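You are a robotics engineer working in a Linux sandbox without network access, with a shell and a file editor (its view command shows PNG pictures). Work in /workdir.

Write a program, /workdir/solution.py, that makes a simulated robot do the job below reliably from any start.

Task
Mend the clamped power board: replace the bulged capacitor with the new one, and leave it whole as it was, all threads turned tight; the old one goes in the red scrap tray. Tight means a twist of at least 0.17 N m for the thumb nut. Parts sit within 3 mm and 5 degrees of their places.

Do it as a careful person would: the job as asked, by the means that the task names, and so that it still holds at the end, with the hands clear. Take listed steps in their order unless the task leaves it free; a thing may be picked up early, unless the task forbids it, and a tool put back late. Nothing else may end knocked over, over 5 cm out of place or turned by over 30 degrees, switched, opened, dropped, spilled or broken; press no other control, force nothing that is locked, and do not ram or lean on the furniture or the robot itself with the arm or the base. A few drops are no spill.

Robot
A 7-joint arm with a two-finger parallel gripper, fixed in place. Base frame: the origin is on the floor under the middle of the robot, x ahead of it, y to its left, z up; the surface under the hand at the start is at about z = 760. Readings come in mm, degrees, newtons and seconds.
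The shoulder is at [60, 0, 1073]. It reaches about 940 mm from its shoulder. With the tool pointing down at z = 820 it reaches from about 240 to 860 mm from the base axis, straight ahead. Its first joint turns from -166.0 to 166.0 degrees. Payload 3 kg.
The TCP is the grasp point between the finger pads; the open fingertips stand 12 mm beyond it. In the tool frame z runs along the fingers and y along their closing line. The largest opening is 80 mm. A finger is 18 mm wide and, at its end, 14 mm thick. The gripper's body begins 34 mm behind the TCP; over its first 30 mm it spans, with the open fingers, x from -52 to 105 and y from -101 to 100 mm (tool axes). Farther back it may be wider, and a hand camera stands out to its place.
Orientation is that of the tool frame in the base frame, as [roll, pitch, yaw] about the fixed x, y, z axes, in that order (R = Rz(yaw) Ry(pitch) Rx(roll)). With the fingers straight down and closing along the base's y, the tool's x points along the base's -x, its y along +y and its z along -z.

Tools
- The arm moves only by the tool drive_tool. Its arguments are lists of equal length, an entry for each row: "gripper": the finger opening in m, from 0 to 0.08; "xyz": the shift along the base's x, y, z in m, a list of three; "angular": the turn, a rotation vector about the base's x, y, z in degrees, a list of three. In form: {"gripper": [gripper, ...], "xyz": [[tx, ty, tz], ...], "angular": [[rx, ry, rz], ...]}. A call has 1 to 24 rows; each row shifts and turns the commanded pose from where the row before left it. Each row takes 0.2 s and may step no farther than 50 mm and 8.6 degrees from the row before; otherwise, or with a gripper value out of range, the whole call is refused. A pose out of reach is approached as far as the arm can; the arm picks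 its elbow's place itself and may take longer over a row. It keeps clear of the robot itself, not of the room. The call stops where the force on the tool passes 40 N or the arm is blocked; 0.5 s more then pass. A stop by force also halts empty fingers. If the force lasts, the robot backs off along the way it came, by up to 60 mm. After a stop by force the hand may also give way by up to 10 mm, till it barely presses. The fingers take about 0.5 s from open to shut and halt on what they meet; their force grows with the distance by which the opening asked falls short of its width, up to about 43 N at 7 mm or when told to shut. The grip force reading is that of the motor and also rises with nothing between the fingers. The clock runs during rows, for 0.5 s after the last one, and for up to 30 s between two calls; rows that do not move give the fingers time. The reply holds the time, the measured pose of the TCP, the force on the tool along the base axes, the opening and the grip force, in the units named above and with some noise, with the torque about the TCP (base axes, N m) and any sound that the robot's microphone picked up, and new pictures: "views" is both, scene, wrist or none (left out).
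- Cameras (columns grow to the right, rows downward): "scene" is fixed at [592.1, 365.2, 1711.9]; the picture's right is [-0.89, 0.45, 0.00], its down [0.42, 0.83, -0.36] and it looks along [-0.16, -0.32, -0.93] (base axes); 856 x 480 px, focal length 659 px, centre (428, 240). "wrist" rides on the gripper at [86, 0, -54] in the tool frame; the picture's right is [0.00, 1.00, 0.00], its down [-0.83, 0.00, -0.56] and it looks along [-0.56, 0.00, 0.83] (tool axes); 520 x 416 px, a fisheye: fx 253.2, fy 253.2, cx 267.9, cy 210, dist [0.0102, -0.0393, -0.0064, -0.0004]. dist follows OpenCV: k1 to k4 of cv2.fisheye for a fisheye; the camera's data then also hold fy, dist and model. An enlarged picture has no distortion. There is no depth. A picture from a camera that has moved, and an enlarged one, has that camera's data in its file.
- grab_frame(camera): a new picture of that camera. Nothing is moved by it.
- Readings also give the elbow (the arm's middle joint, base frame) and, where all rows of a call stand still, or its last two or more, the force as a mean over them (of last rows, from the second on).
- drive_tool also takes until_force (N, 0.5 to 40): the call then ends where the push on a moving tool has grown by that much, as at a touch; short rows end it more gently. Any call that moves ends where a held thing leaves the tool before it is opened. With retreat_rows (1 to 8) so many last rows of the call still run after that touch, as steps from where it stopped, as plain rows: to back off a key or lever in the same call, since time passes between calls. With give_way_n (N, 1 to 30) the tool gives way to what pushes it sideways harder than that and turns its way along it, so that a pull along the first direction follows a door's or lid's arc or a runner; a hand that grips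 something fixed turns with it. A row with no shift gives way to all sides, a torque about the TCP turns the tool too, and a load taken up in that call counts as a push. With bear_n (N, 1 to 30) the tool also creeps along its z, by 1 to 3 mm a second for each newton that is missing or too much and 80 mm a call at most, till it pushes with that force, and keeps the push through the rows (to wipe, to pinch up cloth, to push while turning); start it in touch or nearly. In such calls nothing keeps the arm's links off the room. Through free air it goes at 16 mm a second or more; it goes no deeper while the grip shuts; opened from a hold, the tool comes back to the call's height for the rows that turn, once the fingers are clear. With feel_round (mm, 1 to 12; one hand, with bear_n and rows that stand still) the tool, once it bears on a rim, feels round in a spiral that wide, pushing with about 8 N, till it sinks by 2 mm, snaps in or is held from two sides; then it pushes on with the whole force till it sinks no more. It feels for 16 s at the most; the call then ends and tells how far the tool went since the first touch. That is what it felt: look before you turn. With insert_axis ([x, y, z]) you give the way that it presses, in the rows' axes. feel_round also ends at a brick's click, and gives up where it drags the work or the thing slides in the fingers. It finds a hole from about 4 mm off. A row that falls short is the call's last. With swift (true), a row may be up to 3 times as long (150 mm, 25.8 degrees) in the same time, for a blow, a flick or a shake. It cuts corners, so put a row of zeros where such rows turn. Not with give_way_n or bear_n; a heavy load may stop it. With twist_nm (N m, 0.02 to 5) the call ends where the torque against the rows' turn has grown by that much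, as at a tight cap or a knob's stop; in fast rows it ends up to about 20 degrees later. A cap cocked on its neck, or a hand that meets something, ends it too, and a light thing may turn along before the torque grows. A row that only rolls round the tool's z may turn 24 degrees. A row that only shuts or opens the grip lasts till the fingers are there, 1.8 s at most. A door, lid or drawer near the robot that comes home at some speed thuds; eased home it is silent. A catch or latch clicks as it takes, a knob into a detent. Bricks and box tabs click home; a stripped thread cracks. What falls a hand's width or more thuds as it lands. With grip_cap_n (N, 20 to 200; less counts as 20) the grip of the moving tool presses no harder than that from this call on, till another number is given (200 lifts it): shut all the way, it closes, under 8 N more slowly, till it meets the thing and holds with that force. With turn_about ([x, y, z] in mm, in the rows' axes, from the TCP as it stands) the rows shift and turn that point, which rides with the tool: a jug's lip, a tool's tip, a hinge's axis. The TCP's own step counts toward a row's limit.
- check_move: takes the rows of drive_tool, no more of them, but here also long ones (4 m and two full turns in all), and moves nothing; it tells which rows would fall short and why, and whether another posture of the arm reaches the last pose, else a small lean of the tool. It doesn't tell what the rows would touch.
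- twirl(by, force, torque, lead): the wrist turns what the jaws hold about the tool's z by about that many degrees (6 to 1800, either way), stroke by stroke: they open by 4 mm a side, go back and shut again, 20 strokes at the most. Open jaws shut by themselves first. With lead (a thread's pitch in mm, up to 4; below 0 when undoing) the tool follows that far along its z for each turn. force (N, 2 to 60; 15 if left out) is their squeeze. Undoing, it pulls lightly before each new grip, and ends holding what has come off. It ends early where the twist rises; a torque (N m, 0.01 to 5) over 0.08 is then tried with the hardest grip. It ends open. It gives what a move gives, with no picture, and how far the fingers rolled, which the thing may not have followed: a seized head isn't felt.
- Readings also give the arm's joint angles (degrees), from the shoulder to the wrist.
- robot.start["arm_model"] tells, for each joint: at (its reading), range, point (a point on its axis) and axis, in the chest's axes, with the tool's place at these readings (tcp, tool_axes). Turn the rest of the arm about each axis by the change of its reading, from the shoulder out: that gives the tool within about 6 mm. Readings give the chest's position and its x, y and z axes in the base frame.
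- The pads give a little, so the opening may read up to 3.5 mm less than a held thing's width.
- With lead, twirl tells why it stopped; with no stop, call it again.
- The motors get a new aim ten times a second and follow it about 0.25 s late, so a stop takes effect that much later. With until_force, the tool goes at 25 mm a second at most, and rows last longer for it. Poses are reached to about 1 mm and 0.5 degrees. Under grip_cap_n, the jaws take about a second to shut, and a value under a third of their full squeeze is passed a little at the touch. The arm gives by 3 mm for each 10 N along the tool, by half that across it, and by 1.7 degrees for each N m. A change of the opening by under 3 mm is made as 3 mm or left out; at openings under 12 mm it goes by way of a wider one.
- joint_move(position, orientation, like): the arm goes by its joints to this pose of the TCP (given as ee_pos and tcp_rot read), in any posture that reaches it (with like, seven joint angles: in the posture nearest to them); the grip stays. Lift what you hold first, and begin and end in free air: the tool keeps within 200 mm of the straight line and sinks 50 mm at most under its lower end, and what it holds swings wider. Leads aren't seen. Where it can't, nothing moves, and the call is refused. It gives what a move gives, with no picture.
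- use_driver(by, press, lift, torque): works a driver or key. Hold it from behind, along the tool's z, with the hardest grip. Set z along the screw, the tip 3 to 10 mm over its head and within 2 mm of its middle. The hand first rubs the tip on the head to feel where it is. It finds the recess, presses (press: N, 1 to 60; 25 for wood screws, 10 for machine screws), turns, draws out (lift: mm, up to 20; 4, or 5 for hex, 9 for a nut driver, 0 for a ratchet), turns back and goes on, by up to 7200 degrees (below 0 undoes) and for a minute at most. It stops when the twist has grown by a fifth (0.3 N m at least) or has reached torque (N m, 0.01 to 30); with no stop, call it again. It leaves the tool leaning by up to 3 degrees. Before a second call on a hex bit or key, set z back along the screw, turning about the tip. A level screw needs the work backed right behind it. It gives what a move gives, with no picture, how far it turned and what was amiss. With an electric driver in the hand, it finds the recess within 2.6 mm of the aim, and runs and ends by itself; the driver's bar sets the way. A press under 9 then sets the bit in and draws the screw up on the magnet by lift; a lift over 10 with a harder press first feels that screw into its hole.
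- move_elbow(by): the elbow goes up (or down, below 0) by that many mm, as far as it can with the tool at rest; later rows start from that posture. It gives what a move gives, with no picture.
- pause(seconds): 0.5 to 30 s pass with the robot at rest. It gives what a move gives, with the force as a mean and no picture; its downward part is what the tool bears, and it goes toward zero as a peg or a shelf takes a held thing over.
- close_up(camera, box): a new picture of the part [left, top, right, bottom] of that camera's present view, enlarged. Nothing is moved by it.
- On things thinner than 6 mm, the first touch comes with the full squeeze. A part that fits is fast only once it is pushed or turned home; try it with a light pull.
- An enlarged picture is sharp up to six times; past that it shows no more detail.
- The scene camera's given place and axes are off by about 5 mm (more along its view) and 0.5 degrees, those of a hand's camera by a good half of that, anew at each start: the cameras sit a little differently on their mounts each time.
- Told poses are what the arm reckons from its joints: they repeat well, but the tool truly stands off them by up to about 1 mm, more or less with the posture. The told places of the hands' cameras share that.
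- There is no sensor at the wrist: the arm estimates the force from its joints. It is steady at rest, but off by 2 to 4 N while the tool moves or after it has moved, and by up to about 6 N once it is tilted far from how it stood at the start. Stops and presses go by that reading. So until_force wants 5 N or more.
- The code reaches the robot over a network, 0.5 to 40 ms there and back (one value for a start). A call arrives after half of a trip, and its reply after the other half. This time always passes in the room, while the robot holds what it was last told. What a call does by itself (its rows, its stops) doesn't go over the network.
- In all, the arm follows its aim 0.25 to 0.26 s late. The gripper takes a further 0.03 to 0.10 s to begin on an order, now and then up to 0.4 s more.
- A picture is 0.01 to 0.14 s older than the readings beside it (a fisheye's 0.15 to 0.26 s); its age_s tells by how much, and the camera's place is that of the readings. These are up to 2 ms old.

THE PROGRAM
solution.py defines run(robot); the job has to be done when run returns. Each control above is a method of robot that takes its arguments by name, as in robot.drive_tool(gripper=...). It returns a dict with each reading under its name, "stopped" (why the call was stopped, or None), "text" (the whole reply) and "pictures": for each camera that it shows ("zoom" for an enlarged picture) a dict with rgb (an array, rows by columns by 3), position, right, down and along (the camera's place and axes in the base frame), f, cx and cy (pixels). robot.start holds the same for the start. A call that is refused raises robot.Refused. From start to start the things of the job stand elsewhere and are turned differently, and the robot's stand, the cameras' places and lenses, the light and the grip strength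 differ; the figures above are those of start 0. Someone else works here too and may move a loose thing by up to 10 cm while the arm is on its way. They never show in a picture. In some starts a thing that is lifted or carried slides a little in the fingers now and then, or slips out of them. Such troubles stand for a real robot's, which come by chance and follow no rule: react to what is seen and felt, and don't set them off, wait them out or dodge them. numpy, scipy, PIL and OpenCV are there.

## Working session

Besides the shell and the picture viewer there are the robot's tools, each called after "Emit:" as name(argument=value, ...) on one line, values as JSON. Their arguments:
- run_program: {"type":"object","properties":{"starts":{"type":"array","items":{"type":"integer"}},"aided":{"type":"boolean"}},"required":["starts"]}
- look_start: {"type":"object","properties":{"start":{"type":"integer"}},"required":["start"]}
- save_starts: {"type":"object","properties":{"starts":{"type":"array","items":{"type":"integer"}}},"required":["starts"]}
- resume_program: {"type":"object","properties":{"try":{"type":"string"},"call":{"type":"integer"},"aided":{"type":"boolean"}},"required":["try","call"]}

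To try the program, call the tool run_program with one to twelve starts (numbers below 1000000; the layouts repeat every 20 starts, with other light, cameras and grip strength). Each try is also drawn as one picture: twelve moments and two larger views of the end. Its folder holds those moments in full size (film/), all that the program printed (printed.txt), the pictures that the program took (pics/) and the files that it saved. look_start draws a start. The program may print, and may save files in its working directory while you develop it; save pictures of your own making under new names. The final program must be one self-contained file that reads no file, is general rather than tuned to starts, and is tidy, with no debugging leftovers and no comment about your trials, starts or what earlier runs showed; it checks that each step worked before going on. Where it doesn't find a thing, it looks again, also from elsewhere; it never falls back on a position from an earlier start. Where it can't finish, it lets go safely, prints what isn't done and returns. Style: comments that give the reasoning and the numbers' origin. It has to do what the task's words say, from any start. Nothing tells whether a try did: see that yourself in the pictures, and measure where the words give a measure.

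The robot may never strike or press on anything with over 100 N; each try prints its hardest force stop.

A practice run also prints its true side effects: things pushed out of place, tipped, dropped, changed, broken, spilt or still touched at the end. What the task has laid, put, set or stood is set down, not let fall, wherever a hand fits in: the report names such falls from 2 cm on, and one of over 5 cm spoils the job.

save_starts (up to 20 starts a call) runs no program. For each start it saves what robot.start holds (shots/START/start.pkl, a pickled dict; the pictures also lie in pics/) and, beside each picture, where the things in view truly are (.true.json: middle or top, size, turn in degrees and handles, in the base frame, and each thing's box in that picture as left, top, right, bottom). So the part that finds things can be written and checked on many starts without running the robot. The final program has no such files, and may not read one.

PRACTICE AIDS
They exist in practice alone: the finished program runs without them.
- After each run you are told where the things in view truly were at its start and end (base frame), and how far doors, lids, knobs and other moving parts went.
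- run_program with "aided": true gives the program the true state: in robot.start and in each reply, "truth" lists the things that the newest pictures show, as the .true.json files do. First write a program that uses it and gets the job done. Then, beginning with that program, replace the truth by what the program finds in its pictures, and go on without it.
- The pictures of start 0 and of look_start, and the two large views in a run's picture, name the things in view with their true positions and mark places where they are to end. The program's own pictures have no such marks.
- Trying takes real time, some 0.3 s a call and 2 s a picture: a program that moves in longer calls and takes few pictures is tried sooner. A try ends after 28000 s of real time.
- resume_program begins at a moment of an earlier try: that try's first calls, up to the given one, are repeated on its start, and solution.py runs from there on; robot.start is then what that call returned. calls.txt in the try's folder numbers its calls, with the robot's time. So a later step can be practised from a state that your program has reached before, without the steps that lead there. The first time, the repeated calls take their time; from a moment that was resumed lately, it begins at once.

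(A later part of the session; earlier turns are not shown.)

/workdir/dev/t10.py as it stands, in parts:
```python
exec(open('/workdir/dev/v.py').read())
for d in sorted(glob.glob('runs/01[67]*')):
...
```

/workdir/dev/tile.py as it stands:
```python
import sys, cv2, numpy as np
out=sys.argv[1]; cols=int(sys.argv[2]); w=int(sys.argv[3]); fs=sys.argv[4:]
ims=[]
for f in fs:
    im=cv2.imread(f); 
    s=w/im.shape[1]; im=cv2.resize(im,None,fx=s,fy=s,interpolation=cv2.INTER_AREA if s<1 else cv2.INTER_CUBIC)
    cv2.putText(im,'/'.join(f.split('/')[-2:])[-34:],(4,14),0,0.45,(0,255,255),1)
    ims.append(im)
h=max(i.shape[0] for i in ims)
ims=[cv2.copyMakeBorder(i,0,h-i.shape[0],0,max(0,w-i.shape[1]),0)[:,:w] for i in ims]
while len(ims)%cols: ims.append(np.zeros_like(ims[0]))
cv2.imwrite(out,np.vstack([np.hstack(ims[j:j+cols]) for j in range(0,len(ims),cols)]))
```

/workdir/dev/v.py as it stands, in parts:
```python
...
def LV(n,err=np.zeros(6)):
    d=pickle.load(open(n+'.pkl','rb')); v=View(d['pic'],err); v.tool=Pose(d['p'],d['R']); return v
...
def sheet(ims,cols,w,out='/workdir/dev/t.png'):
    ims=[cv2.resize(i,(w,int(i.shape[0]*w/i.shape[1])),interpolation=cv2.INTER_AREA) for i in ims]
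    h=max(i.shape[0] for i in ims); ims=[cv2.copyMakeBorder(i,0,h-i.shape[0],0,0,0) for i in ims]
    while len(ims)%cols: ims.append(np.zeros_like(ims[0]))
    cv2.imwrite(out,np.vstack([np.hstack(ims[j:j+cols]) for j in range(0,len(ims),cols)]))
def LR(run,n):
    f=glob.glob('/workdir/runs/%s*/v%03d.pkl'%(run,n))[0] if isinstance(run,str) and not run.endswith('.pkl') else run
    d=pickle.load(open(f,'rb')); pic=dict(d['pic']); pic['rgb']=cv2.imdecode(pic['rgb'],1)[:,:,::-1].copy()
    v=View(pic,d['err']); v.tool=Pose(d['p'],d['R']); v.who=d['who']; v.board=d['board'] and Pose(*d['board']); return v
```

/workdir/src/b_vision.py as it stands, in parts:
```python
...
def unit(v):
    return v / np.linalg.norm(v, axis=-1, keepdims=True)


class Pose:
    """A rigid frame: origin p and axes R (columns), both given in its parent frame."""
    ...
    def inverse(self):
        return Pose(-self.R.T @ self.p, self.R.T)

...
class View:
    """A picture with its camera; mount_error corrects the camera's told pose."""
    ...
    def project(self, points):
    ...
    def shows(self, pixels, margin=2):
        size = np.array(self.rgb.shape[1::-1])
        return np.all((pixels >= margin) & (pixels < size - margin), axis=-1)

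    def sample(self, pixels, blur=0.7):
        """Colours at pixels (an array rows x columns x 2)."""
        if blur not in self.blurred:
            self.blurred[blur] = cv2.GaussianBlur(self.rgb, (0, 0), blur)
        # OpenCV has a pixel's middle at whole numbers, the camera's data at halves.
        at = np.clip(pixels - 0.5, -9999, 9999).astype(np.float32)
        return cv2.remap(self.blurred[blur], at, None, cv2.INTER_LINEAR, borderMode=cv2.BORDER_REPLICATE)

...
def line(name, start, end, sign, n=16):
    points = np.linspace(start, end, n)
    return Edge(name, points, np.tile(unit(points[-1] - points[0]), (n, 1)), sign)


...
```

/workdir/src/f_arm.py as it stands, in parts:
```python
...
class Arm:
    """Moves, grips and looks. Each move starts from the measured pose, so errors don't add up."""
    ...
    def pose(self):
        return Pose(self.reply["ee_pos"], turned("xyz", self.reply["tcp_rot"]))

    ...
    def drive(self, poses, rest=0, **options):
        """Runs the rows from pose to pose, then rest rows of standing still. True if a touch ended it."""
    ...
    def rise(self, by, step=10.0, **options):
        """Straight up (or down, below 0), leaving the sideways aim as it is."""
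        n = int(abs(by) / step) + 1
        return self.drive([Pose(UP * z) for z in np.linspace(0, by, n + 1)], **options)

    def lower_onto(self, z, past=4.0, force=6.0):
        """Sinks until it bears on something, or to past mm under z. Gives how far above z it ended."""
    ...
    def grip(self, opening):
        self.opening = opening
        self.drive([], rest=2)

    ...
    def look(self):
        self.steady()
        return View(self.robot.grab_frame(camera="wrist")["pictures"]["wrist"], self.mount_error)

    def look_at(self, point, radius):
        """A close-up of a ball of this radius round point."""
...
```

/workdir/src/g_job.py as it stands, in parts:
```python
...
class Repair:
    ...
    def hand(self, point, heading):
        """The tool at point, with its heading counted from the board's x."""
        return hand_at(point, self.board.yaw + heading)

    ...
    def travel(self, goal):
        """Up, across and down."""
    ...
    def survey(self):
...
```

```bash
cd /workdir && cp solution.py dev/sol_018.py && cat src/a_head.py src/b_vision.py src/c_shapes.py src/d_find.py src/f_arm.py > solution.py && cat >> solution.py <<'E'
def run(robot):
    a=Arm(robot); a.opening=0
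    def P(t): r=a.reply; print(t,r['ee_pos'],r['joint angles'],r['elbow'],r['wrist_force'],r['stopped'])
    P('start')
    for i in range(5):
        a.rise(-22,25.); P(i)
    a.lower_onto(772.5); P('low')
    for i in range(3): a.drive([],rest=2); P('rest')
    r=robot.check_move(gripper=[0.04],xyz=[[-0.1,0.25,0]],angular=[[0,0,0]]); print({k:v for k,v in r.items() if k!='pictures'})
    r=robot.check_move(gripper=[0.04]*2,xyz=[[0.0,0,0.1],[0.2,0,0]],angular=[[0,0,0],[0,30,0]]); print({k:v for k,v in r.items() if k!='pictures'})
    r=robot.check_move(gripper=[0.04]*2,xyz=[[0.0,0,0.1],[0.2,0,0]],angular=[[0,0,0],[0,0,160]]); print({k:v for k,v in r.items() if k!='pictures'})
E
```

```text
(no output)
```

Emit:
resume_program(try="018_start4", call=97)

```text
start 4: the program crashed; ended at 482 s after 0 calls; force stops 0; side effects: rc bar is still touched; picture: runs/019_start4/film.png
truly, at the start (base frame, mm): hold-down bar middle [410.0, -170.0, 830.0], turned -90.0 degrees; new capacitor middle [428.0, -414.0, 785.0], turned -68.0 degrees; thumb nut middle [410.0, -76.0, 841.0], turned -90.0 degrees; thumb nut middle [410.0, -264.0, 841.0], turned -90.0 degrees; bulged capacitor middle [410.0, -170.0, 806.0], turned -90.0 degrees; scrap top [430.0, 55.0, 764.0], turned -90.0 degrees; capacitor holder middle [428.0, -414.0, 768.0], turned -68.0 degrees
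truly, at the end (base frame, mm): hold-down bar middle [301.0, -337.0, 891.0], turned -90.0 degrees; new capacitor middle [428.0, -414.0, 785.0], turned -68.0 degrees; thumb nut middle [317.0, -131.0, 767.0], turned -92.0 degrees; thumb nut middle [316.0, -180.0, 767.0], turned -91.0 degrees; bulged capacitor middle [410.0, -170.0, 806.0], turned -90.0 degrees; scrap top [430.0, 55.0, 764.0], turned -90.0 degrees; capacitor holder middle [428.0, -414.0, 768.0], turned -68.0 degrees; red scrap tray middle [430.0, 55.0, 775.0], turned -90.0 degrees; small parts cabinet middle [655.0, -60.0, 884.0], turned 90.0 degrees
Traceback (most recent call last):
  File "solution.py", line 548, in run
    a=Arm(robot); a.opening=0
  File "solution.py", line 436, in __init__
    self.lens = View(robot.start["pictures"]["wrist"])
                     ~~~~~~~~~~~~~~~~~~~~~~~^^^^^^^^^
KeyError: 'wrist'
```

```bash
cd /workdir && sed -i 's/^    a=Arm(robot); a.opening=0/    robot.start["pictures"]=robot.grab_frame(camera="wrist")["pictures"]; import os; print(os.getcwd(), os.path.exists("\/workdir\/runs\/018_start4\/log.txt"), "arm_model" in robot.start); a=Arm(robot); a.opening=0/' solution.py
```

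```text
(no output)
```

Emit:
resume_program(try="018_start4", call=97)

```text
start 4: the program ran to its end; ended at 492 s after 13 calls; force stops 0; side effects: rc bar is still touched; picture: runs/020_start4/film.png
truly, at the start (base frame, mm): hold-down bar middle [410.0, -170.0, 830.0], turned -90.0 degrees; new capacitor middle [428.0, -414.0, 785.0], turned -68.0 degrees; thumb nut middle [410.0, -76.0, 841.0], turned -90.0 degrees; thumb nut middle [410.0, -264.0, 841.0], turned -90.0 degrees; bulged capacitor middle [410.0, -170.0, 806.0], turned -90.0 degrees; scrap top [430.0, 55.0, 764.0], turned -90.0 degrees; capacitor holder middle [428.0, -414.0, 768.0], turned -68.0 degrees
truly, at the end (base frame, mm): hold-down bar middle [302.0, -337.0, 764.0], turned -90.0 degrees; new capacitor middle [428.0, -414.0, 785.0], turned -68.0 degrees; thumb nut middle [317.0, -131.0, 767.0], turned -92.0 degrees; thumb nut middle [316.0, -180.0, 767.0], turned -91.0 degrees; bulged capacitor middle [410.0, -170.0, 806.0], turned -90.0 degrees; scrap top [430.0, 55.0, 764.0], turned -90.0 degrees; capacitor holder middle [428.0, -414.0, 768.0], turned -68.0 degrees; red scrap tray middle [430.0, 55.0, 775.0], turned -90.0 degrees
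/workdir/runs/020_start4 True True
start [301.5, -340.2, 900.0] [-120.0, -9.4, 67.8, 152.4, 17.0, 32.4, -157.2] [136.9, -20.0, 1389.9] [-1.1, -1.3, -0.8] None
0 [302.5, -339.8, 878.1] [-127.2, -0.9, 73.0, 153.1, 2.3, 27.2, -146.6] [111.0, -62.8, 1388.9] [0.2, -0.9, 0.5] None
1 [302.0, -339.5, 855.8] [-122.7, 9.2, 64.5, 152.7, -19.5, 24.7, -131.0] [76.1, -111.9, 1379.2] [-1.6, -1.6, 0.0] None
2 [302.4, -339.8, 834.4] [-114.4, 14.3, 54.0, 151.5, -30.2, 22.9, -123.3] [69.1, -141.9, 1367.1] [-1.0, 0.9, 1.0] None
3 [301.9, -339.8, 811.9] [-107.7, 18.6, 45.6, 150.1, -38.5, 21.0, -117.3] [68.9, -165.9, 1354.0] [-0.6, -1.9, 2.3] None
4 [301.9, -340.6, 790.0] [-102.1, 22.5, 38.6, 148.4, -45.3, 19.2, -112.3] [72.0, -187.1, 1340.2] [0.9, -0.7, 1.0] None
low [301.9, -340.5, 772.6] [-97.7, 25.3, 33.3, 147.0, -50.5, 17.6, -108.0] [77.9, -201.9, 1328.9] [-0.2, -2.1, 1.4] stopped in row 11: the force on the tool changed by as much as was asked; the commanded pose now lies on the row's line, as far along as the tool got
rest [301.9, -340.5, 772.6] [-97.7, 25.3, 33.3, 147.0, -50.5, 17.6, -108.0] [77.9, -201.9, 1328.9] [-0.7, -2.0, 1.9] None
rest [301.9, -340.5, 772.6] [-97.7, 25.3, 33.3, 147.0, -50.5, 17.6, -108.0] [77.9, -201.9, 1328.9] [-0.6, -2.0, 1.8] None
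rest [301.9, -340.5, 772.6] [-97.7, 25.3, 33.3, 147.0, -50.5, 17.6, -108.0] [77.9, -201.9, 1328.9] [-0.6, -2.1, 1.9] None
{'stopped': None, 'text': "would fall short: row 1 (row 1: the arm would meet the robot's body; short by 8.0 mm and 0.0 degrees; no clear posture reaches the last pose from here; it does with the tool turned by [0.0, 15.0, 0.0] degrees about the base axes)", 'would fall short': "row 1 (row 1: the arm would meet the robot's body; short by 8.0 mm and 0.0 degrees; no clear posture reaches the last pose from here; it does with the tool turned by [0.0, 15.0, 0.0] degrees about the base axes)"}
{'stopped': None, 'text': 'every row is in reach', 'every row is in reach': ''}
{'stopped': None, 'text': 'would fall short: row 2 (row 2: joint 7 at its end (1 is at the shoulder); short by 43.0 mm and 34.0 degrees; another posture of the arm reaches the last pose)', 'would fall short': 'row 2 (row 2: joint 7 at its end (1 is at the shoulder); short by 43.0 mm and 34.0 degrees; another posture of the arm reaches the last pose)'}
```

```bash
cd /workdir && cat > solution.py <<'E'
def run(robot):
    for i in range(4):
        r=robot.drive_tool(gripper=[0.04]*3,xyz=[[0,0,0.012]]*3,angular=[[0,0,0]]*3,views='both')
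        print(r['time'],r.get('heard'),[(t['name'][:6],t.get('centre'),t.get('tilt')) for t in r.get('truth',[]) if t['name'] in('new capacitor',)or (t['name']=='thumb nut' and t.get('tilt',0)>5)])
E
tail -1 runs/017_start5/calls.txt runs/018_start10/calls.txt runs/018_start2/calls.txt 2>/dev/null || for d in 017_start5 018_start10 018_start2; do tail -n1 runs/$d/calls.txt; done
```

```text
142 523.8 s drive_tool
144 518.6 s drive_tool
197 588.8 s drive_tool
```

Emit:
resume_program(try="017_start5", call=142, aided=true)

```text
start 5: the program ran to its end; ended at 528 s after 4 calls; force stops 0; side effects: none; picture: runs/021_start5/film.png
truly, at the start (base frame, mm): hold-down bar middle [481.0, 240.0, 830.0], turned -45.0 degrees; new capacitor middle [631.0, 102.0, 785.0], turned -50.0 degrees; thumb nut middle [414.0, 307.0, 841.0], turned -45.0 degrees; thumb nut middle [547.0, 174.0, 841.0], turned -45.0 degrees; bulged capacitor middle [481.0, 240.0, 806.0], turned -45.0 degrees; scrap top [336.0, 414.0, 764.0], turned -45.0 degrees
truly, at the end (base frame, mm): hold-down bar middle [287.0, 281.0, 764.0], turned -45.0 degrees; new capacitor middle [848.0, 178.0, 774.0], turned -74.0 degrees; thumb nut middle [408.0, 181.0, 767.0], turned 129.0 degrees; thumb nut middle [479.0, 111.0, 767.0], turned 133.0 degrees; bulged capacitor middle [323.0, 432.0, 776.0], turned -135.0 degrees; scrap top [336.0, 414.0, 764.0], turned -45.0 degrees; capacitor holder middle [629.0, 101.0, 768.0], turned -50.0 degrees; small parts cabinet middle [576.0, 491.0, 884.0], turned 135.0 degrees
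524.9 None [('new ca', [848.0, 178.0, 774.0], 90)]
526.1 None [('new ca', [848.0, 178.0, 774.0], 90)]
527.2 None [('new ca', [848.0, 178.0, 774.0], 90)]
528.4 None [('new ca', [848.0, 178.0, 774.0], 90)]
```

Emit:
resume_program(try="018_start10", call=144, aided=true)

```text
start 10: the program ran to its end; ended at 523 s after 4 calls; force stops 0; side effects: none; picture: runs/022_start10/film.png
truly, at the start (base frame, mm): hold-down bar middle [552.0, 240.0, 830.0], turned -45.0 degrees; new capacitor middle [773.0, 139.0, 785.0], turned -37.0 degrees; thumb nut middle [485.0, 307.0, 841.0], turned -45.0 degrees; thumb nut middle [618.0, 174.0, 841.0], turned -45.0 degrees; bulged capacitor middle [552.0, 240.0, 806.0], turned -45.0 degrees; scrap top [407.0, 414.0, 764.0], turned -45.0 degrees
truly, at the end (base frame, mm): hold-down bar middle [604.0, 58.0, 764.0], turned -45.0 degrees; new capacitor middle [734.0, 82.0, 772.0], turned 54.0 degrees; thumb nut middle [423.0, 238.0, 767.0], turned 132.0 degrees; thumb nut middle [494.0, 168.0, 767.0], turned 134.0 degrees; bulged capacitor middle [395.0, 435.0, 776.0], turned -135.0 degrees; scrap top [407.0, 414.0, 764.0], turned -45.0 degrees; capacitor holder middle [772.0, 143.0, 768.0], turned -38.0 degrees; small parts cabinet middle [647.0, 491.0, 884.0], turned 135.0 degrees
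519.8 None [('new ca', [734.0, 82.0, 772.0], 90)]
521.0 None [('new ca', [734.0, 82.0, 772.0], 90)]
522.1 None [('new ca', [734.0, 82.0, 772.0], 90)]
523.3 None [('new ca', [734.0, 82.0, 772.0], 90)]
```

Emit:
resume_program(try="018_start2", call=197, aided=true)

```text
start 2: the program ran to its end; ended at 594 s after 4 calls; force stops 0; side effects: none; picture: runs/023_start2/film.png
truly, at the start (base frame, mm): hold-down bar middle [587.0, 205.0, 830.0], turned -45.0 degrees; new capacitor middle [781.0, 34.0, 785.0], turned -30.0 degrees; thumb nut middle [520.0, 272.0, 841.0], turned -45.0 degrees; thumb nut middle [653.0, 139.0, 841.0], turned -45.0 degrees; bulged capacitor middle [587.0, 205.0, 806.0], turned -45.0 degrees; scrap top [442.0, 378.0, 764.0], turned -45.0 degrees; capacitor holder middle [781.0, 34.0, 768.0], turned -30.0 degrees; red scrap tray middle [442.0, 378.0, 775.0], turned -45.0 degrees
truly, at the end (base frame, mm): hold-down bar middle [587.0, 205.0, 830.0], turned -45.0 degrees; new capacitor middle [587.0, 205.0, 806.0], turned -45.0 degrees; thumb nut middle [518.0, 148.0, 767.0], turned 103.0 degrees; thumb nut middle [579.0, 93.0, 771.0], turned 28.0 degrees; bulged capacitor middle [431.0, 398.0, 776.0], turned -135.0 degrees; scrap top [442.0, 378.0, 764.0], turned -45.0 degrees; capacitor holder middle [782.0, 34.0, 768.0], turned -30.0 degrees; small parts cabinet middle [682.0, 456.0, 884.0], turned 135.0 degrees; red scrap tray middle [442.0, 378.0, 775.0], turned -45.0 degrees
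590.0 None [('new ca', [587.0, 205.0, 806.0], 0), ('thumb ', [579.0, 93.0, 771.0], 90)]
591.2 None [('new ca', [587.0, 205.0, 806.0], 0), ('thumb ', [579.0, 93.0, 771.0], 90)]
592.3 None [('new ca', [587.0, 205.0, 806.0], 0), ('thumb ', [579.0, 93.0, 771.0], 90)]
593.5 None [('new ca', [587.0, 205.0, 806.0], 0), ('thumb ', [579.0, 93.0, 771.0], 90)]
```

```bash
cd /workdir && cat src/a_head.py src/b_vision.py src/c_shapes.py src/d_find.py src/f_arm.py > solution.py && cat >> solution.py <<'E'
import pickle
def run(robot):
    a=Arm(robot); sc=View(robot.start['pictures']['scene'])
    P=np.array([640,100,1130.])
    d=unit(P-sc.camera.p)
    # fingers point across the line of sight, away from the base
    z=unit(np.array([1,0,0.])-d*d[0]); 
    def shot(name,x):
        x=unit(x-z*(x@z)); R=np.column_stack([x,np.cross(z,x),z])
        r=robot.joint_move(position=P.tolist(),orientation=Rotation.from_matrix(R).as_euler('xyz',degrees=True).tolist()); a.reply=r
        for op in (80,30):
            a.grip(op); a.drive([],rest=2)
            c=sc.project(a.pose((0,0,-80))); h=190
            pic=robot.close_up(camera='scene',box=[int(c[0]-h),int(max(0,c[1]-h*.8)),int(c[0]+h),int(min(480,c[1]+h*.8))])['pictures']['zoom']
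            pickle.dump(dict(pic=pic,p=a.pose.p,R=a.pose.R),open(f'{name}{op}.pkl','wb'))
        print(name,a.reply['joint angles'])
    shot('top',-d); shot('side',np.cross(d,z)); shot('bottom',d)
E
```

```text
(no output)
```

Emit:
run_program(starts=[0], aided=true)

```text
start 0: the program crashed; ended at 0 s after 1 calls; force stops 0; side effects: none; picture: runs/024_start0/film.png
truly, at the start (base frame, mm): hold-down bar middle [552.0, 99.0, 830.0], turned -45.0 degrees; new capacitor middle [749.0, 28.0, 785.0], turned -72.0 degrees; thumb nut middle [485.0, 165.0, 841.0], turned -45.0 degrees; thumb nut middle [618.0, 33.0, 841.0], turned -45.0 degrees; bulged capacitor middle [552.0, 99.0, 806.0], turned -45.0 degrees; scrap top [407.0, 272.0, 764.0], turned -45.0 degrees; red scrap tray middle [407.0, 272.0, 775.0], turned -45.0 degrees; small parts cabinet middle [647.0, 350.0, 884.0], turned 135.0 degrees
truly, at the end (base frame, mm): hold-down bar middle [552.0, 99.0, 830.0], turned -45.0 degrees; new capacitor middle [749.0, 28.0, 785.0], turned -72.0 degrees; thumb nut middle [485.0, 165.0, 841.0], turned -45.0 degrees; thumb nut middle [618.0, 33.0, 841.0], turned -45.0 degrees; bulged capacitor middle [552.0, 99.0, 806.0], turned -45.0 degrees; scrap top [407.0, 272.0, 764.0], turned -45.0 degrees; red scrap tray middle [407.0, 272.0, 775.0], turned -45.0 degrees; small parts cabinet middle [647.0, 350.0, 884.0], turned 135.0 degrees
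Traceback (most recent call last):
  File "solution.py", line 563, in run
    shot('top',-d); shot('side',np.cross(d,z)); shot('bottom',d)
    ~~~~^^^^^^^^^^
  File "solution.py", line 556, in shot
    r=robot.joint_move(position=P.tolist(),orientation=Rotation.from_matrix(R).as_euler('xyz',degrees=True).tolist()); a.reply=r
Refused: it found no way there; nothing moved
```

```bash
cd /workdir && cat src/a_head.py src/b_vision.py src/c_shapes.py src/d_find.py src/f_arm.py > solution.py && cat >> solution.py <<'E'
import pickle
def run(robot):
    a=Arm(robot); sc=View(robot.start['pictures']['scene'])
    P=np.array([690,170,1150.])
    d=unit(P-[100,0,0]-sc.camera.p)
    z=unit(np.array([1,0.2,0.])-d*(d@[1,0.2,0]))
    def mv(R):
        s=a.pose; rv=Rotation.from_matrix(R@s.R.T).as_rotvec(); n=int(max(np.degrees(np.linalg.norm(rv))/6,np.linalg.norm(P-s.p)/25))+1
        a.drive([Pose(s.p+t*(P-s.p),Rotation.from_rotvec(t*rv).as_matrix()@s.R) for t in np.linspace(0,1,n+1)],rest=3)
    def shot(name,x):
        x=unit(x-z*(x@z)); R=np.column_stack([x,np.cross(z,x),z]); mv(R)
        for op in (80,30):
            a.grip(op); a.drive([],rest=2)
            c=sc.project(a.pose((0,0,-80))); h=190
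            pic=robot.close_up(camera='scene',box=[int(c[0]-h),int(max(0,c[1]-h*.8)),int(c[0]+h),int(min(480,c[1]+h*.8))])['pictures']['zoom']
            pickle.dump(dict(pic=pic,p=a.pose.p,R=a.pose.R),open(f'{name}{op}.pkl','wb'))
        print(name,a.reply['joint angles'],a.reply['ee_pos'],a.pose.R[:,0]@x)
    shot('bottom',d); shot('side',np.cross(d,z)*np.sign(np.cross(d,z)[1])*-1); shot('top',-d)
E
```

```text
(no output)
```

Emit:
run_program(starts=[0], aided=true)

```text
start 0: the program ran to its end; ended at 28 s after 21 calls; force stops 0; side effects: none; picture: runs/025_start0/film.png
truly, at the start (base frame, mm): hold-down bar middle [552.0, 99.0, 830.0], turned -45.0 degrees; new capacitor middle [749.0, 28.0, 785.0], turned -72.0 degrees; thumb nut middle [485.0, 165.0, 841.0], turned -45.0 degrees; thumb nut middle [618.0, 33.0, 841.0], turned -45.0 degrees; bulged capacitor middle [552.0, 99.0, 806.0], turned -45.0 degrees; scrap top [407.0, 272.0, 764.0], turned -45.0 degrees; red scrap tray middle [407.0, 272.0, 775.0], turned -45.0 degrees; small parts cabinet middle [647.0, 350.0, 884.0], turned 135.0 degrees
truly, at the end (base frame, mm): hold-down bar middle [552.0, 99.0, 830.0], turned -45.0 degrees; new capacitor middle [749.0, 28.0, 785.0], turned -72.0 degrees; thumb nut middle [485.0, 165.0, 841.0], turned -45.0 degrees; scrap top [407.0, 272.0, 764.0], turned -45.0 degrees; small parts cabinet middle [647.0, 350.0, 884.0], turned 135.0 degrees; capacitor holder middle [749.0, 28.0, 768.0], turned -72.0 degrees
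bottom [109.5, -56.0, -84.3, 127.3, -159.9, 44.9, 90.1] [690.4, 170.6, 1150.4] 0.9999993752828459
side [106.6, -17.3, -88.3, 124.1, -163.5, 33.8, 40.6] [690.0, 170.6, 1150.4] 0.9999893864399614
top [106.7, -15.1, -88.9, 123.5, -163.9, 32.4, -47.3] [690.4, 170.0, 1150.3] 0.9999833127503361
```

```bash
cd /workdir && cat > dev/t11.py <<'E'
exec(open('/workdir/dev/v.py').read())
ims=[]
for n,ax,off in (('bottom80',1,0),('top30',1,0),('side80',0,0),('side30',0,0)):
    v=LV('runs/025_start0/'+n)
    u=np.arange(-150,150,0.4); z=np.arange(30,-250,-0.4)[::-1]
    U,Z=np.meshgrid(u,z); P=np.zeros(U.shape+(3,)); P[...,ax]=U; P[...,2]=Z
    im=np.ascontiguousarray(v.sample(v.project(v.tool(P)),0.3)[:,:,::-1].astype(np.uint8))
    for k in range(-140,150,20): x=int((k+150)/.4); cv2.line(im,(x,0),(x,im.shape[0]),(0,200,200),1) if k%100==0 else cv2.line(im,(x,im.shape[0]-12),(x,im.shape[0]),(0,255,255),1); cv2.putText(im,str(k),(x-12,im.shape[0]-15),0,0.35,(0,255,255))
    for k in range(20,-250,-20): y=int((k+250)/.4); cv2.line(im,(0,y),(14,y),(0,255,255),1); cv2.putText(im,str(k),(16,y+4),0,0.35,(0,255,255))
    print(n,v.tool.inverse()(v.camera.p))
    ims.append(im)
sheet(ims,2,750)
E
python dev/t11.py
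```

```text
bottom80 [-594.28   19.08  -98.95]
top30 [ 593.79  -17.05 -101.38]
side80 [ -19.75 -594.06  -97.14]
side30 [ -19.75 -594.06  -97.14]
```

View /workdir/dev/t.png

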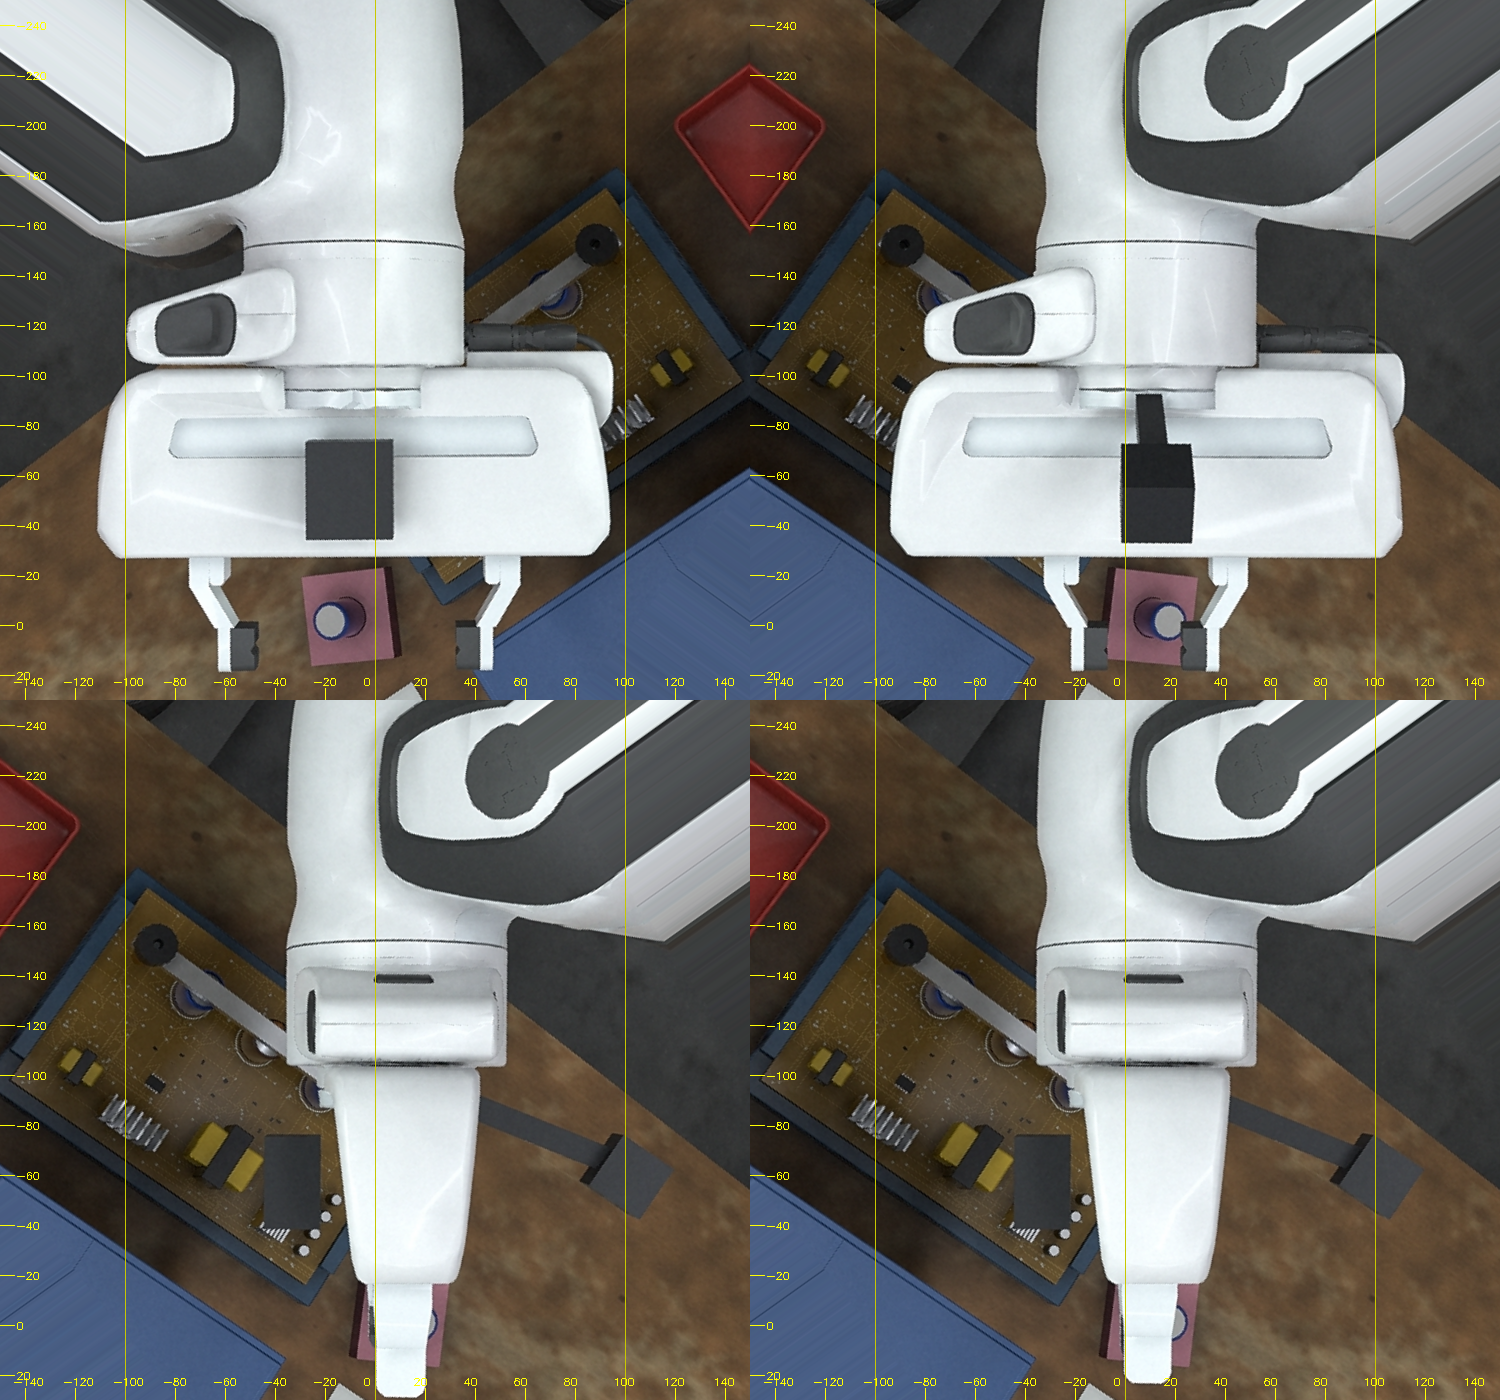

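```bash
cd /workdir && for s in 2 8 9 12 13 14; do echo == $s; grep -h "FIT held_cap\|FIT bar_shape ([0-9]*, [0-9]\|FIT nut_shape" runs/018_start$s/log.txt | awk '{print}' | grep -v "hand \[.* -[0-9][0-9]\.\|hand \[.* -[0-9][0-9][0-9]\." | sed 's/.*FIT //; s/(.*hand/ /; s/{.*//' | cut -c1-80 | paste - - ; grep -c "rise<fit_new" runs/018_start$s/log.txt; done; cat > dev/t12.py <<'E'
exec(open('/workdir/dev/v.py').read())
ims=[]
for f in sorted(glob.glob('runs/018_start8/v*.pkl')):
    d=pickle.load(open(f,'rb'))
    if d['who'].startswith('look<'): v=LR(f,0); print(f,d['who'],v.board and v.board.inverse()(v.camera.p))
E
python dev/t12.py
```

```text
== 2
nut_shape   [ 1.13 -0.35 -0.29] [-90.48  -0.4    0.2 ] 0.96 	nut_shape   [ 1.54 -0.64  0.01] [-90.58   0.1    0.9 ] 0.94 
nut_shape   [ 0.71 -0.24 -1.64] [-90.28  -1.     0.7 ] 0.98 	nut_shape   [ 0.81 -0.26 -0.16] [-90.58  -0.4   -0.2 ] 0.95 
bar_shape   [-3.   -1.17 -5.61] [-179.77    0.4    -0.18] 0.49 	held_cap_shape   [0.3  0.58 9.86] [-0.14  0.1   0.39] 0.96 
held_cap_shape   [-0.02  0.85  9.93] [-0.17  0.04  0.31] 0.95 	bar_shape   [-3.7  -1.1  -6.18] [-179.78   -0.16    0.12] 0.51 
bar_shape   [-3.58 -0.96 -5.86] [-179.89   -0.06    0.1 ] 0.48 	
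2
== 8
nut_shape   [ 0.37 -0.95  0.59] [-59.91   0.1    0.2 ] 0.97 	nut_shape   [ 0.34 -0.92 -0.83] [-60.71   0.3   -0.4 ] 1.00 
nut_shape   [ 0.05 -1.17 -0.69] [-90.71  -0.6    0.1 ] 1.00 	nut_shape   [ 0.7  -0.7  -0.77] [-90.61   0.1   -0.4 ] 0.97 
bar_shape   [-3.14  0.1  -5.05] [179.88   0.18   0.01] 0.45 	held_cap_shape   [-0.16 -0.26 10.54] [-0.13  0.    0.12] 0.93 
held_cap_shape   [-0.31 -0.25 10.6 ] [-0.1   0.01  0.06] 0.95 	bar_shape   [-2.88 -0.01 -5.57] [-179.82    0.27   -0.11] 0.48 
bar_shape   [-2.41  0.1  -5.53] [-179.84    0.47   -0.1 ] 0.44 	nut_shape   [-0.02  0.52  0.82] [-111.71    0.23   -0.14] 0.99 
nut_shape   [0.49 0.58 0.57] [90.19 -0.7   0.6 ] 0.97 	nut_shape   [0.47 0.37 0.36] [90.79  0.9   0.1 ] 1.00 
nut_shape   [ 0.12  0.51 -0.53] [88.49 -0.7   0.1 ] 0.99 	nut_shape   [-0.16  0.46  0.64] [92.79 -0.2   0.1 ] 1.00 
nut_shape   [-0.6   0.87  1.56] [-130.61    0.08   -0.04] 1.00 	nut_shape   [0.19 0.74 1.62] [90.79 -0.4   0.5 ] 0.96 
nut_shape   [ 0.71  0.78 -0.71] [91.69  0.8   0.5 ] 0.99 	nut_shape   [ 0.05  0.42 -0.6 ] [89.99  0.3   0.1 ] 0.97 
nut_shape   [0.36 0.82 0.26] [94.59 -0.1   0.  ] 0.98 	
2
== 9
nut_shape   [0.19 1.11 0.92] [-90.56  -0.8    0.7 ] 0.91 	nut_shape   [ 0.56  1.21 -0.15] [-91.06  -0.3    0.6 ] 0.83 
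nut_shape   [0.05 1.04 0.13] [-90.36   0.6    0.1 ] 0.97 	nut_shape   [ 0.86  0.94 -0.66] [-91.06  -0.2    0.9 ] 0.94 
bar_shape   [-2.68  0.04 -4.92] [ 0.26  0.41 -0.09] 0.46 	held_cap_shape   [ 3.24 -1.17 11.71] [-0.28  2.63  1.17] 0.54 
held_cap_shape   [ 0.73  0.09 10.45] [-0.24 -0.16 -0.18] 0.97 	bar_shape   [-2.42  0.07 -5.54] [ 0.13  0.04 -0.08] 0.46 
bar_shape   [-2.65  0.08 -5.38] [ 0.14  0.2  -0.11] 0.45 	nut_shape   [ 0.22 -1.15 -0.75] [-101.56   -0.03   -0.02] 1.00 
nut_shape   [ 0.42 -1.31 -0.15] [90.74  0.5   0.6 ] 0.99 	nut_shape   [ 0.86 -1.25  0.03] [91.84 -0.1  -0.4 ] 1.00 
nut_shape   [ 1.67 -0.89 -0.31] [107.54   0.1   -0.  ] 1.00 	nut_shape   [ 0.95 -1.01  0.81] [110.34   0.1   -0.1 ] 0.99 
nut_shape   [ 0.09 -1.14 -0.34] [-121.46    0.14   -0.29] 0.99 	nut_shape   [ 0.47 -1.21 -0.03] [90.84  0.4   0.5 ] 0.98 
nut_shape   [ 0.57 -1.22  0.42] [91.54 -0.8   0.  ] 0.99 	nut_shape   [ 0.67 -1.04  0.57] [90.24  0.4  -0.1 ] 0.99 
nut_shape   [ 0.69 -1.09  0.58] [92.04 -0.1  -0.1 ] 1.00 	
2
== 12
nut_shape   [ 1.47 -0.06  0.77] [-90.41   0.2   -0.6 ] 0.75 	nut_shape   [ 1.76  0.03 -0.49] [-90.51  -0.5    0.1 ] 0.76 
nut_shape   [ 1.75 -0.1  -0.16] [-90.41   0.6    0.1 ] 0.97 	nut_shape   [ 1.82  0.18 -0.99] [-81.31   1.1    0.2 ] 0.95 
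bar_shape   [-2.23  1.   -5.05] [ 0.16  0.52 -0.31] 0.44 	held_cap_shape   [-0.08  1.15 11.08] [-0.08  0.05  0.09] 0.91 
held_cap_shape   [-0.63  1.15 10.92] [-0.07  0.24 -0.13] 0.91 	
2
== 13
nut_shape   [-0.18  0.08 -0.86] [-50.07  -0.1   -0.4 ] 0.97 	nut_shape   [-0.45  0.32  1.24] [-50.77   0.9    0.1 ] 0.94 
nut_shape   [-0.31  0.36 -0.27] [-60.47  -0.9    0.5 ] 0.97 	nut_shape   [-0.52  0.44  0.48] [-61.67   0.3    0.7 ] 1.00 
bar_shape   [-2.33 -0.54 -5.74] [-0.16  0.67 -0.39] 0.45 	held_cap_shape   [ 1.57 -0.65 11.02] [-0.26  1.21 -0.62] 0.74 
held_cap_shape   [-0.44 -0.52  9.68] [-0.25  0.24 -0.41] 0.96 	bar_shape   [-2.98 -0.14 -7.73] [ 0.11  0.68 -0.26] 0.47 
bar_shape   [-3.15 -0.54 -7.55] [ 0.26  1.03 -0.27] 0.45 	nut_shape   [ 0.17 -0.65  0.29] [-91.18   0.12  -0.32] 0.99 
nut_shape   [-0.76  0.72 -0.92] [-89.27  -0.8   -0.2 ] 0.95 	nut_shape   [-0.16  0.72  0.12] [-88.97  -0.9    0.1 ] 0.95 
nut_shape   [0.96 0.21 0.47] [140.93   0.1    0.1 ] 1.00 	nut_shape   [ 0.48 -0.14  0.28] [143.33  -0.4   -0.1 ] 1.00 
nut_shape   [-0.24 -0.69  0.62] [-61.57   0.04   0.17] 0.99 	nut_shape   [ 0.35 -0.63 -0.51] [90.33  0.3   0.8 ] 0.98 
nut_shape   [ 0.09 -0.65 -1.18] [90.83  0.6  -0.1 ] 0.99 	nut_shape   [ 1.92  0.55 -2.59] [100.33   0.5    0.5 ] 0.97 
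nut_shape   [ 0.87 -0.51  0.72] [104.63  -0.2    0.  ] 0.98 	
2
== 14
nut_shape   [ 0.25 -0.25  0.16] [-60.35  -0.2   -0.6 ] 0.97 	nut_shape   [ 0.31 -0.42 -0.46] [-61.05  -1.     0.3 ] 0.96 
nut_shape   [ 1.75 -0.53  0.04] [-80.15  -0.3    0.4 ] 0.98 	nut_shape   [ 0.72 -0.73  0.47] [-80.35   0.4    0.2 ] 0.99 
bar_shape   [-3.16  0.67 -5.41] [-0.12  0.35  0.38] 0.44 	held_cap_shape   [ 0.5   0.78 10.29] [-0.42  0.22  0.21] 0.88 
held_cap_shape   [ 1.    0.25 10.31] [-0.35  0.    0.07] 0.95 	
2
runs/018_start8/v004.pkl look<overview<survey [   0.85 -101.69  274.2 ]
runs/018_start8/v030.pkl look<overview<survey [  0.32 -99.65 270.8 ]
runs/018_start8/v090.pkl look<check_hold<remove_bar [-87.78   0.25 129.6 ]
runs/018_start8/v111.pkl look<scrap_old [-225.67  -61.58  230.6 ]
runs/018_start8/v121.pkl look<locate_new<fit_new [ 197.42 -157.6   210.11]
runs/018_start8/v161.pkl look<fit_bar [-252.68 -107.48  153.8 ]
runs/018_start8/v170.pkl look<check_hold<fit_bar [-87.08   0.55 159.  ]
runs/018_start8/v179.pkl look<check_hold<fit_bar [-87.6    1.12 130.49]
```

```bash
cd /workdir && grep -h -B6 -A3 "FIT held_cap" runs/018_start9/log.txt | head -12 | cut -c1-230; a=$(grep -h "FIT held_cap" runs/018_start9/log.txt | head -1 | sed 's/.*shape (\([0-9]*\),.*/\1/'); b=$(grep -h "FIT held_cap" runs/018_start13/log.txt | head -1 | sed 's/.*shape (\([0-9]*\),.*/\1/'); python dev/tile.py dev/t.png 2 520 runs/018_start9/f$a.jpg runs/018_start13/f$b.jpg; grep -A22 "shut_on<grasp<fit_bar" runs/018_start13/log.txt | grep -v "close_up\|grab_f" | cut -c1-170
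```

```text
140 t512 rise<lower_onto<grasp<fit_new (247.2 44.4 36.4|-22.1 r0.2 p0.1) F [0.5, 0.8, 0.4] w 39.2 0.0 q7 -136.2  
141 t514 grip<shut_on<grasp<fit_new (247.2 44.4 36.4|-22.1 r0.2 p0.1) F [0.4, 0.8, 0.4] w 24.3 40.4 q7 -136.2  
142 t515 rise<fit_new (247.2 43.8 61.8|-22.1 r0.1 p0.1) F [-0.1, 2.3, -1.2] w 24.3 39.5 q7 -135.9  
      TRUTH new capacitor(249 43 51|-22 t0)
143 t516 steady<check_hold<fit_new (247.2 43.8 61.6|-22.1 r0.1 p0.1) F [-0.1, 2.2, -1.2] w 24.3 40.0 q7 -135.9  
144 close_up look_at<check_hold<fit_new
      FIT held_cap_shape (144,) (249.8 41.5 73.3|-22.4 r1.3 p2.7) d [-0.07 -2.84  1.24] hand [ 3.24 -1.17 11.71] [-0.28  2.63  1.17] 0.54 {'disc': 0.57, 'foot': 0.96, 'rim': 0.17, 'side': 0.7}
145 t518 rise<travel<fit_new (247.3 44.1 140.2|-22.1 r0.1 p0.1) F [-1.6, 2.5, -0.7] w 24.3 39.8 q7 -134.2  
      TRUTH new capacitor(248 43 129|-22 t0)
146 t520 go<travel<fit_new (-2.9 0.2 140.4|0.3 r-1.5 p-2.6) F [-0.9, 1.1, -0.5] w 24.3 40.3 q7 -137.2  
--
      FIT socket_shape (149,) (-0.2 0.1 30.0|0.0 r0.0 p0.0) d [-0.02  0.04 -0.02] hand [ -1.23   0.14 -78.86] [-0.16  2.7   0.8 ] 1.00 {'holes': 1.0, 'ring': 1.0}
169 t574 grip<shut_on<grasp<fit_bar (170.0 -91.8 13.7|0.1 r0.3 p0.0) F [0.9, -0.7, 1.1] w 11.9 39.8 q7 -185.1  
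170 t575 rise<fit_bar (170.0 -92.1 33.7|-0.0 r0.3 p-0.0) F [2.0, -0.9, -1.2] w 11.9 39.9 q7 -183.4  
      TRUTH hold-down bar(167 -92 24|-0 t0)
171 t577 rise<travel<fit_bar (170.1 -92.8 139.5|0.1 r0.2 p-0.0) F [0.1, -0.5, -0.1] w 11.9 39.9 q7 -173.3  
      TRUTH hold-down bar(168 -92 130|-0 t0)
172 t579 go<travel<fit_bar (2.1 -0.3 139.8|-0.1 r-0.1 p-0.2) F [-0.8, -1.1, 0.2] w 11.9 39.7 q7 -147.9  
      TRUTH hold-down bar(-0 -0 130|-0 t0)
173 t580 go<travel<fit_bar (3.8 0.3 109.1|-0.0 r0.4 p0.1) F [0.0, -1.0, -0.2] w 11.9 40.3 q7 -152.9  
      TRUTH hold-down bar(1 1 99|-0 t0)
174 t581 steady<check_hold<fit_bar (3.9 0.3 108.8|-0.0 r0.4 p0.1) F [-0.4, -1.4, 0.0] w 11.9 40.3 q7 -152.9  
      FIT bar_shape (175,) (0.8 0.4 101.2|0.0 r0.1 p0.6) d [ 0.06 -0.06 -1.8 ] hand [-3.09 -0.01 -7.6 ] [ 0.03  0.52 -0.3 ] 0.94 {'end': 0.5, 'hole': 1.0, 'side': 0.97}
      FIT bar_shape (175, 176, 177) (0.9 0.2 101.1|0.1 r0.1 p0.8) d [-0.02 -0.16 -0.13] hand [-2.98 -0.14 -7.73] [ 0.11  0.68 -0.26] 0.47 {'end': 0.17, 'hole': 0.5, 'side
178 t582 go<settle<fit_bar (2.7 -0.0 101.8|-0.0 r0.2 p-0.6) F [-0.2, -0.5, -0.1] w 11.9 40.4 q7 -153.4  
      TRUTH hold-down bar(0 0 92|-0 t1)
179 t586 rise<lower_onto<fit_bar (2.5 0.6 80.3|-0.1 r0.4 p-0.5) F [0.9, -0.8, 1.4] w 11.9 40.3 q7 -157.2  stopped in row 12: the force on the tool changed by as much as w
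      TRUTH hold-down bar(0 0 71|-0 t0)
180 t586 steady<check_hold<fit_bar (2.5 0.6 80.2|-0.1 r0.4 p-0.4) F [0.6, -0.3, -0.2] w 11.9 40.1 q7 -157.2  
      FIT bar_shape (181,) (-0.4 0.2 72.9|0.1 r0.1 p0.6) d [-0.2  -0.21  0.45] hand [-2.97 -0.43 -7.28] [ 0.19  1.   -0.26] 0.85 {'end': 0.4, 'hole': 0.73, 'side': 0.95}
```

View /workdir/dev/t.png

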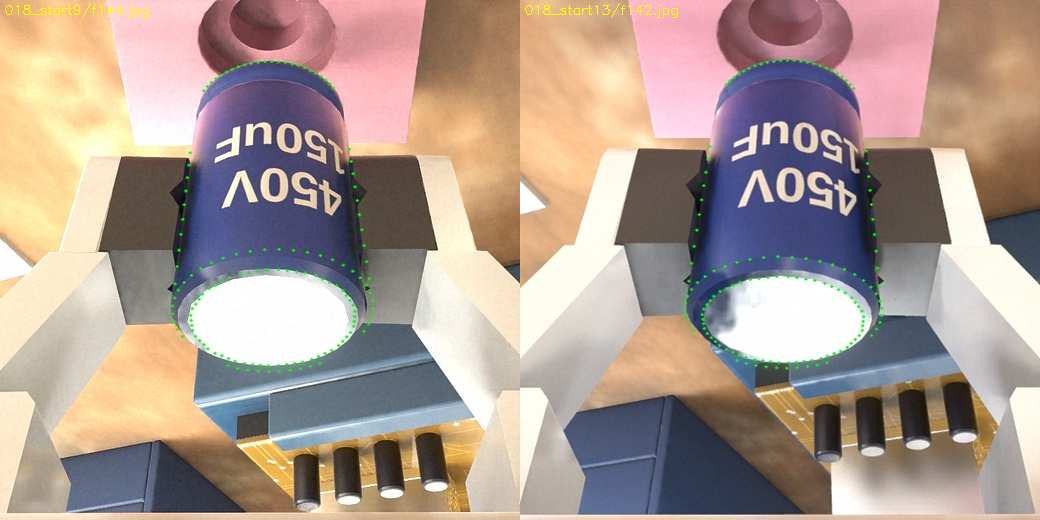

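```bash
cd /workdir && cat src/*.py > solution.py && cat >> solution.py <<'E'
import pickle
def run(robot):
    j=Repair(robot); j.survey(); a=j.arm
    k=0
    for (x,y,z,h) in ((-70,130,150,-90),(70,130,150,-90),(-70,20,130,-90),(70,20,130,-90),(60,-30,130,-10),(-60,-30,130,-170)):
        j.travel(j.hand(j.board((x,y-60 if y>100 else y,z)),h))
        for n,v in (('w',a.look()),('z',a.look_at(j.board((x,70 if y>0 else -30,40)),70))):
            ok,enc=cv2.imencode('.png',v.data['rgb'][:,:,::-1])
            pickle.dump(dict(pic={**v.data,'rgb':enc},p=a.pose.p,R=a.pose.R,err=a.mount_error,who=n,board=(j.board.p,j.board.R)),open('v%03d.pkl'%k,'wb')); k+=1
E
```

```text
(no output)
```

Emit:
run_program(starts=[8], aided=true)

```text
start 8: the program ran to its end; ended at 65 s after 66 calls; force stops 0; side effects: none; picture: runs/026_start8/film.png
truly, at the start (base frame, mm): hold-down bar middle [510.0, -170.0, 830.0], turned -90.0 degrees; new capacitor middle [438.0, -371.0, 785.0], turned -83.0 degrees; thumb nut middle [510.0, -76.0, 841.0], turned -90.0 degrees; thumb nut middle [510.0, -264.0, 841.0], turned -90.0 degrees; bulged capacitor middle [510.0, -170.0, 806.0], turned -90.0 degrees; scrap top [530.0, 55.0, 764.0], turned -90.0 degrees; red scrap tray middle [530.0, 55.0, 775.0], turned -90.0 degrees
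truly, at the end (base frame, mm): hold-down bar middle [510.0, -170.0, 830.0], turned -90.0 degrees; new capacitor middle [438.0, -371.0, 785.0], turned -83.0 degrees; thumb nut middle [510.0, -76.0, 841.0], turned -90.0 degrees; thumb nut middle [510.0, -264.0, 841.0], turned -90.0 degrees; bulged capacitor middle [510.0, -170.0, 806.0], turned -90.0 degrees; scrap top [530.0, 55.0, 764.0], turned -90.0 degrees; red scrap tray middle [530.0, 55.0, 775.0], turned -90.0 degrees; small parts cabinet middle [755.0, -60.0, 884.0], turned 90.0 degrees; capacitor holder middle [438.0, -371.0, 768.0], turned -83.0 degrees
```

```bash
cd /workdir && cat > dev/t13.py <<'E'
exec(open('/workdir/dev/v.py').read())
vs=[LR('026',k) for k in range(12)]; B=vs[0].board
xs=np.arange(-135,135,.5); ys=np.arange(130,-60,-.5); X,Y=np.meshgrid(xs,ys)
zs=np.arange(28,90,1.5); cost=[]
for z in zs:
    P=B(np.dstack([X,Y,0*X+z])); C=[];W=[]
    for v in vs[0:8:2]+vs[1:8:2]:
        px=v.project(P); c=np.log(v.sample(px,0.7 if v.who=='w' else 1.5)+15); C.append(c); W.append(v.shows(px)&(c.max(2)>3.1))
    C=np.array(C); W=np.array(W)[...,None]; m=(C*W).sum(0)/np.maximum(W.sum(0),1)
    e=(np.minimum(np.abs(C-m).sum(3,keepdims=True),1.0)*W).sum(0)[...,0]/np.maximum(W.sum(0)[...,0]-1,1)
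    cost.append(cv2.blur(e.astype(np.float32),(11,11)))
H=zs[np.argmin(cost,0)]
im=cv2.applyColorMap(((H-28)*4).astype(np.uint8),cv2.COLORMAP_JET)
ims=[im]+[np.ascontiguousarray(v.data['rgb'][:,:,::-1]) for v in (vs[1],vs[3],vs[5],vs[7],vs[9])]
sheet(ims,3,540)
E
python dev/t13.py
```

```text
(no output)
```

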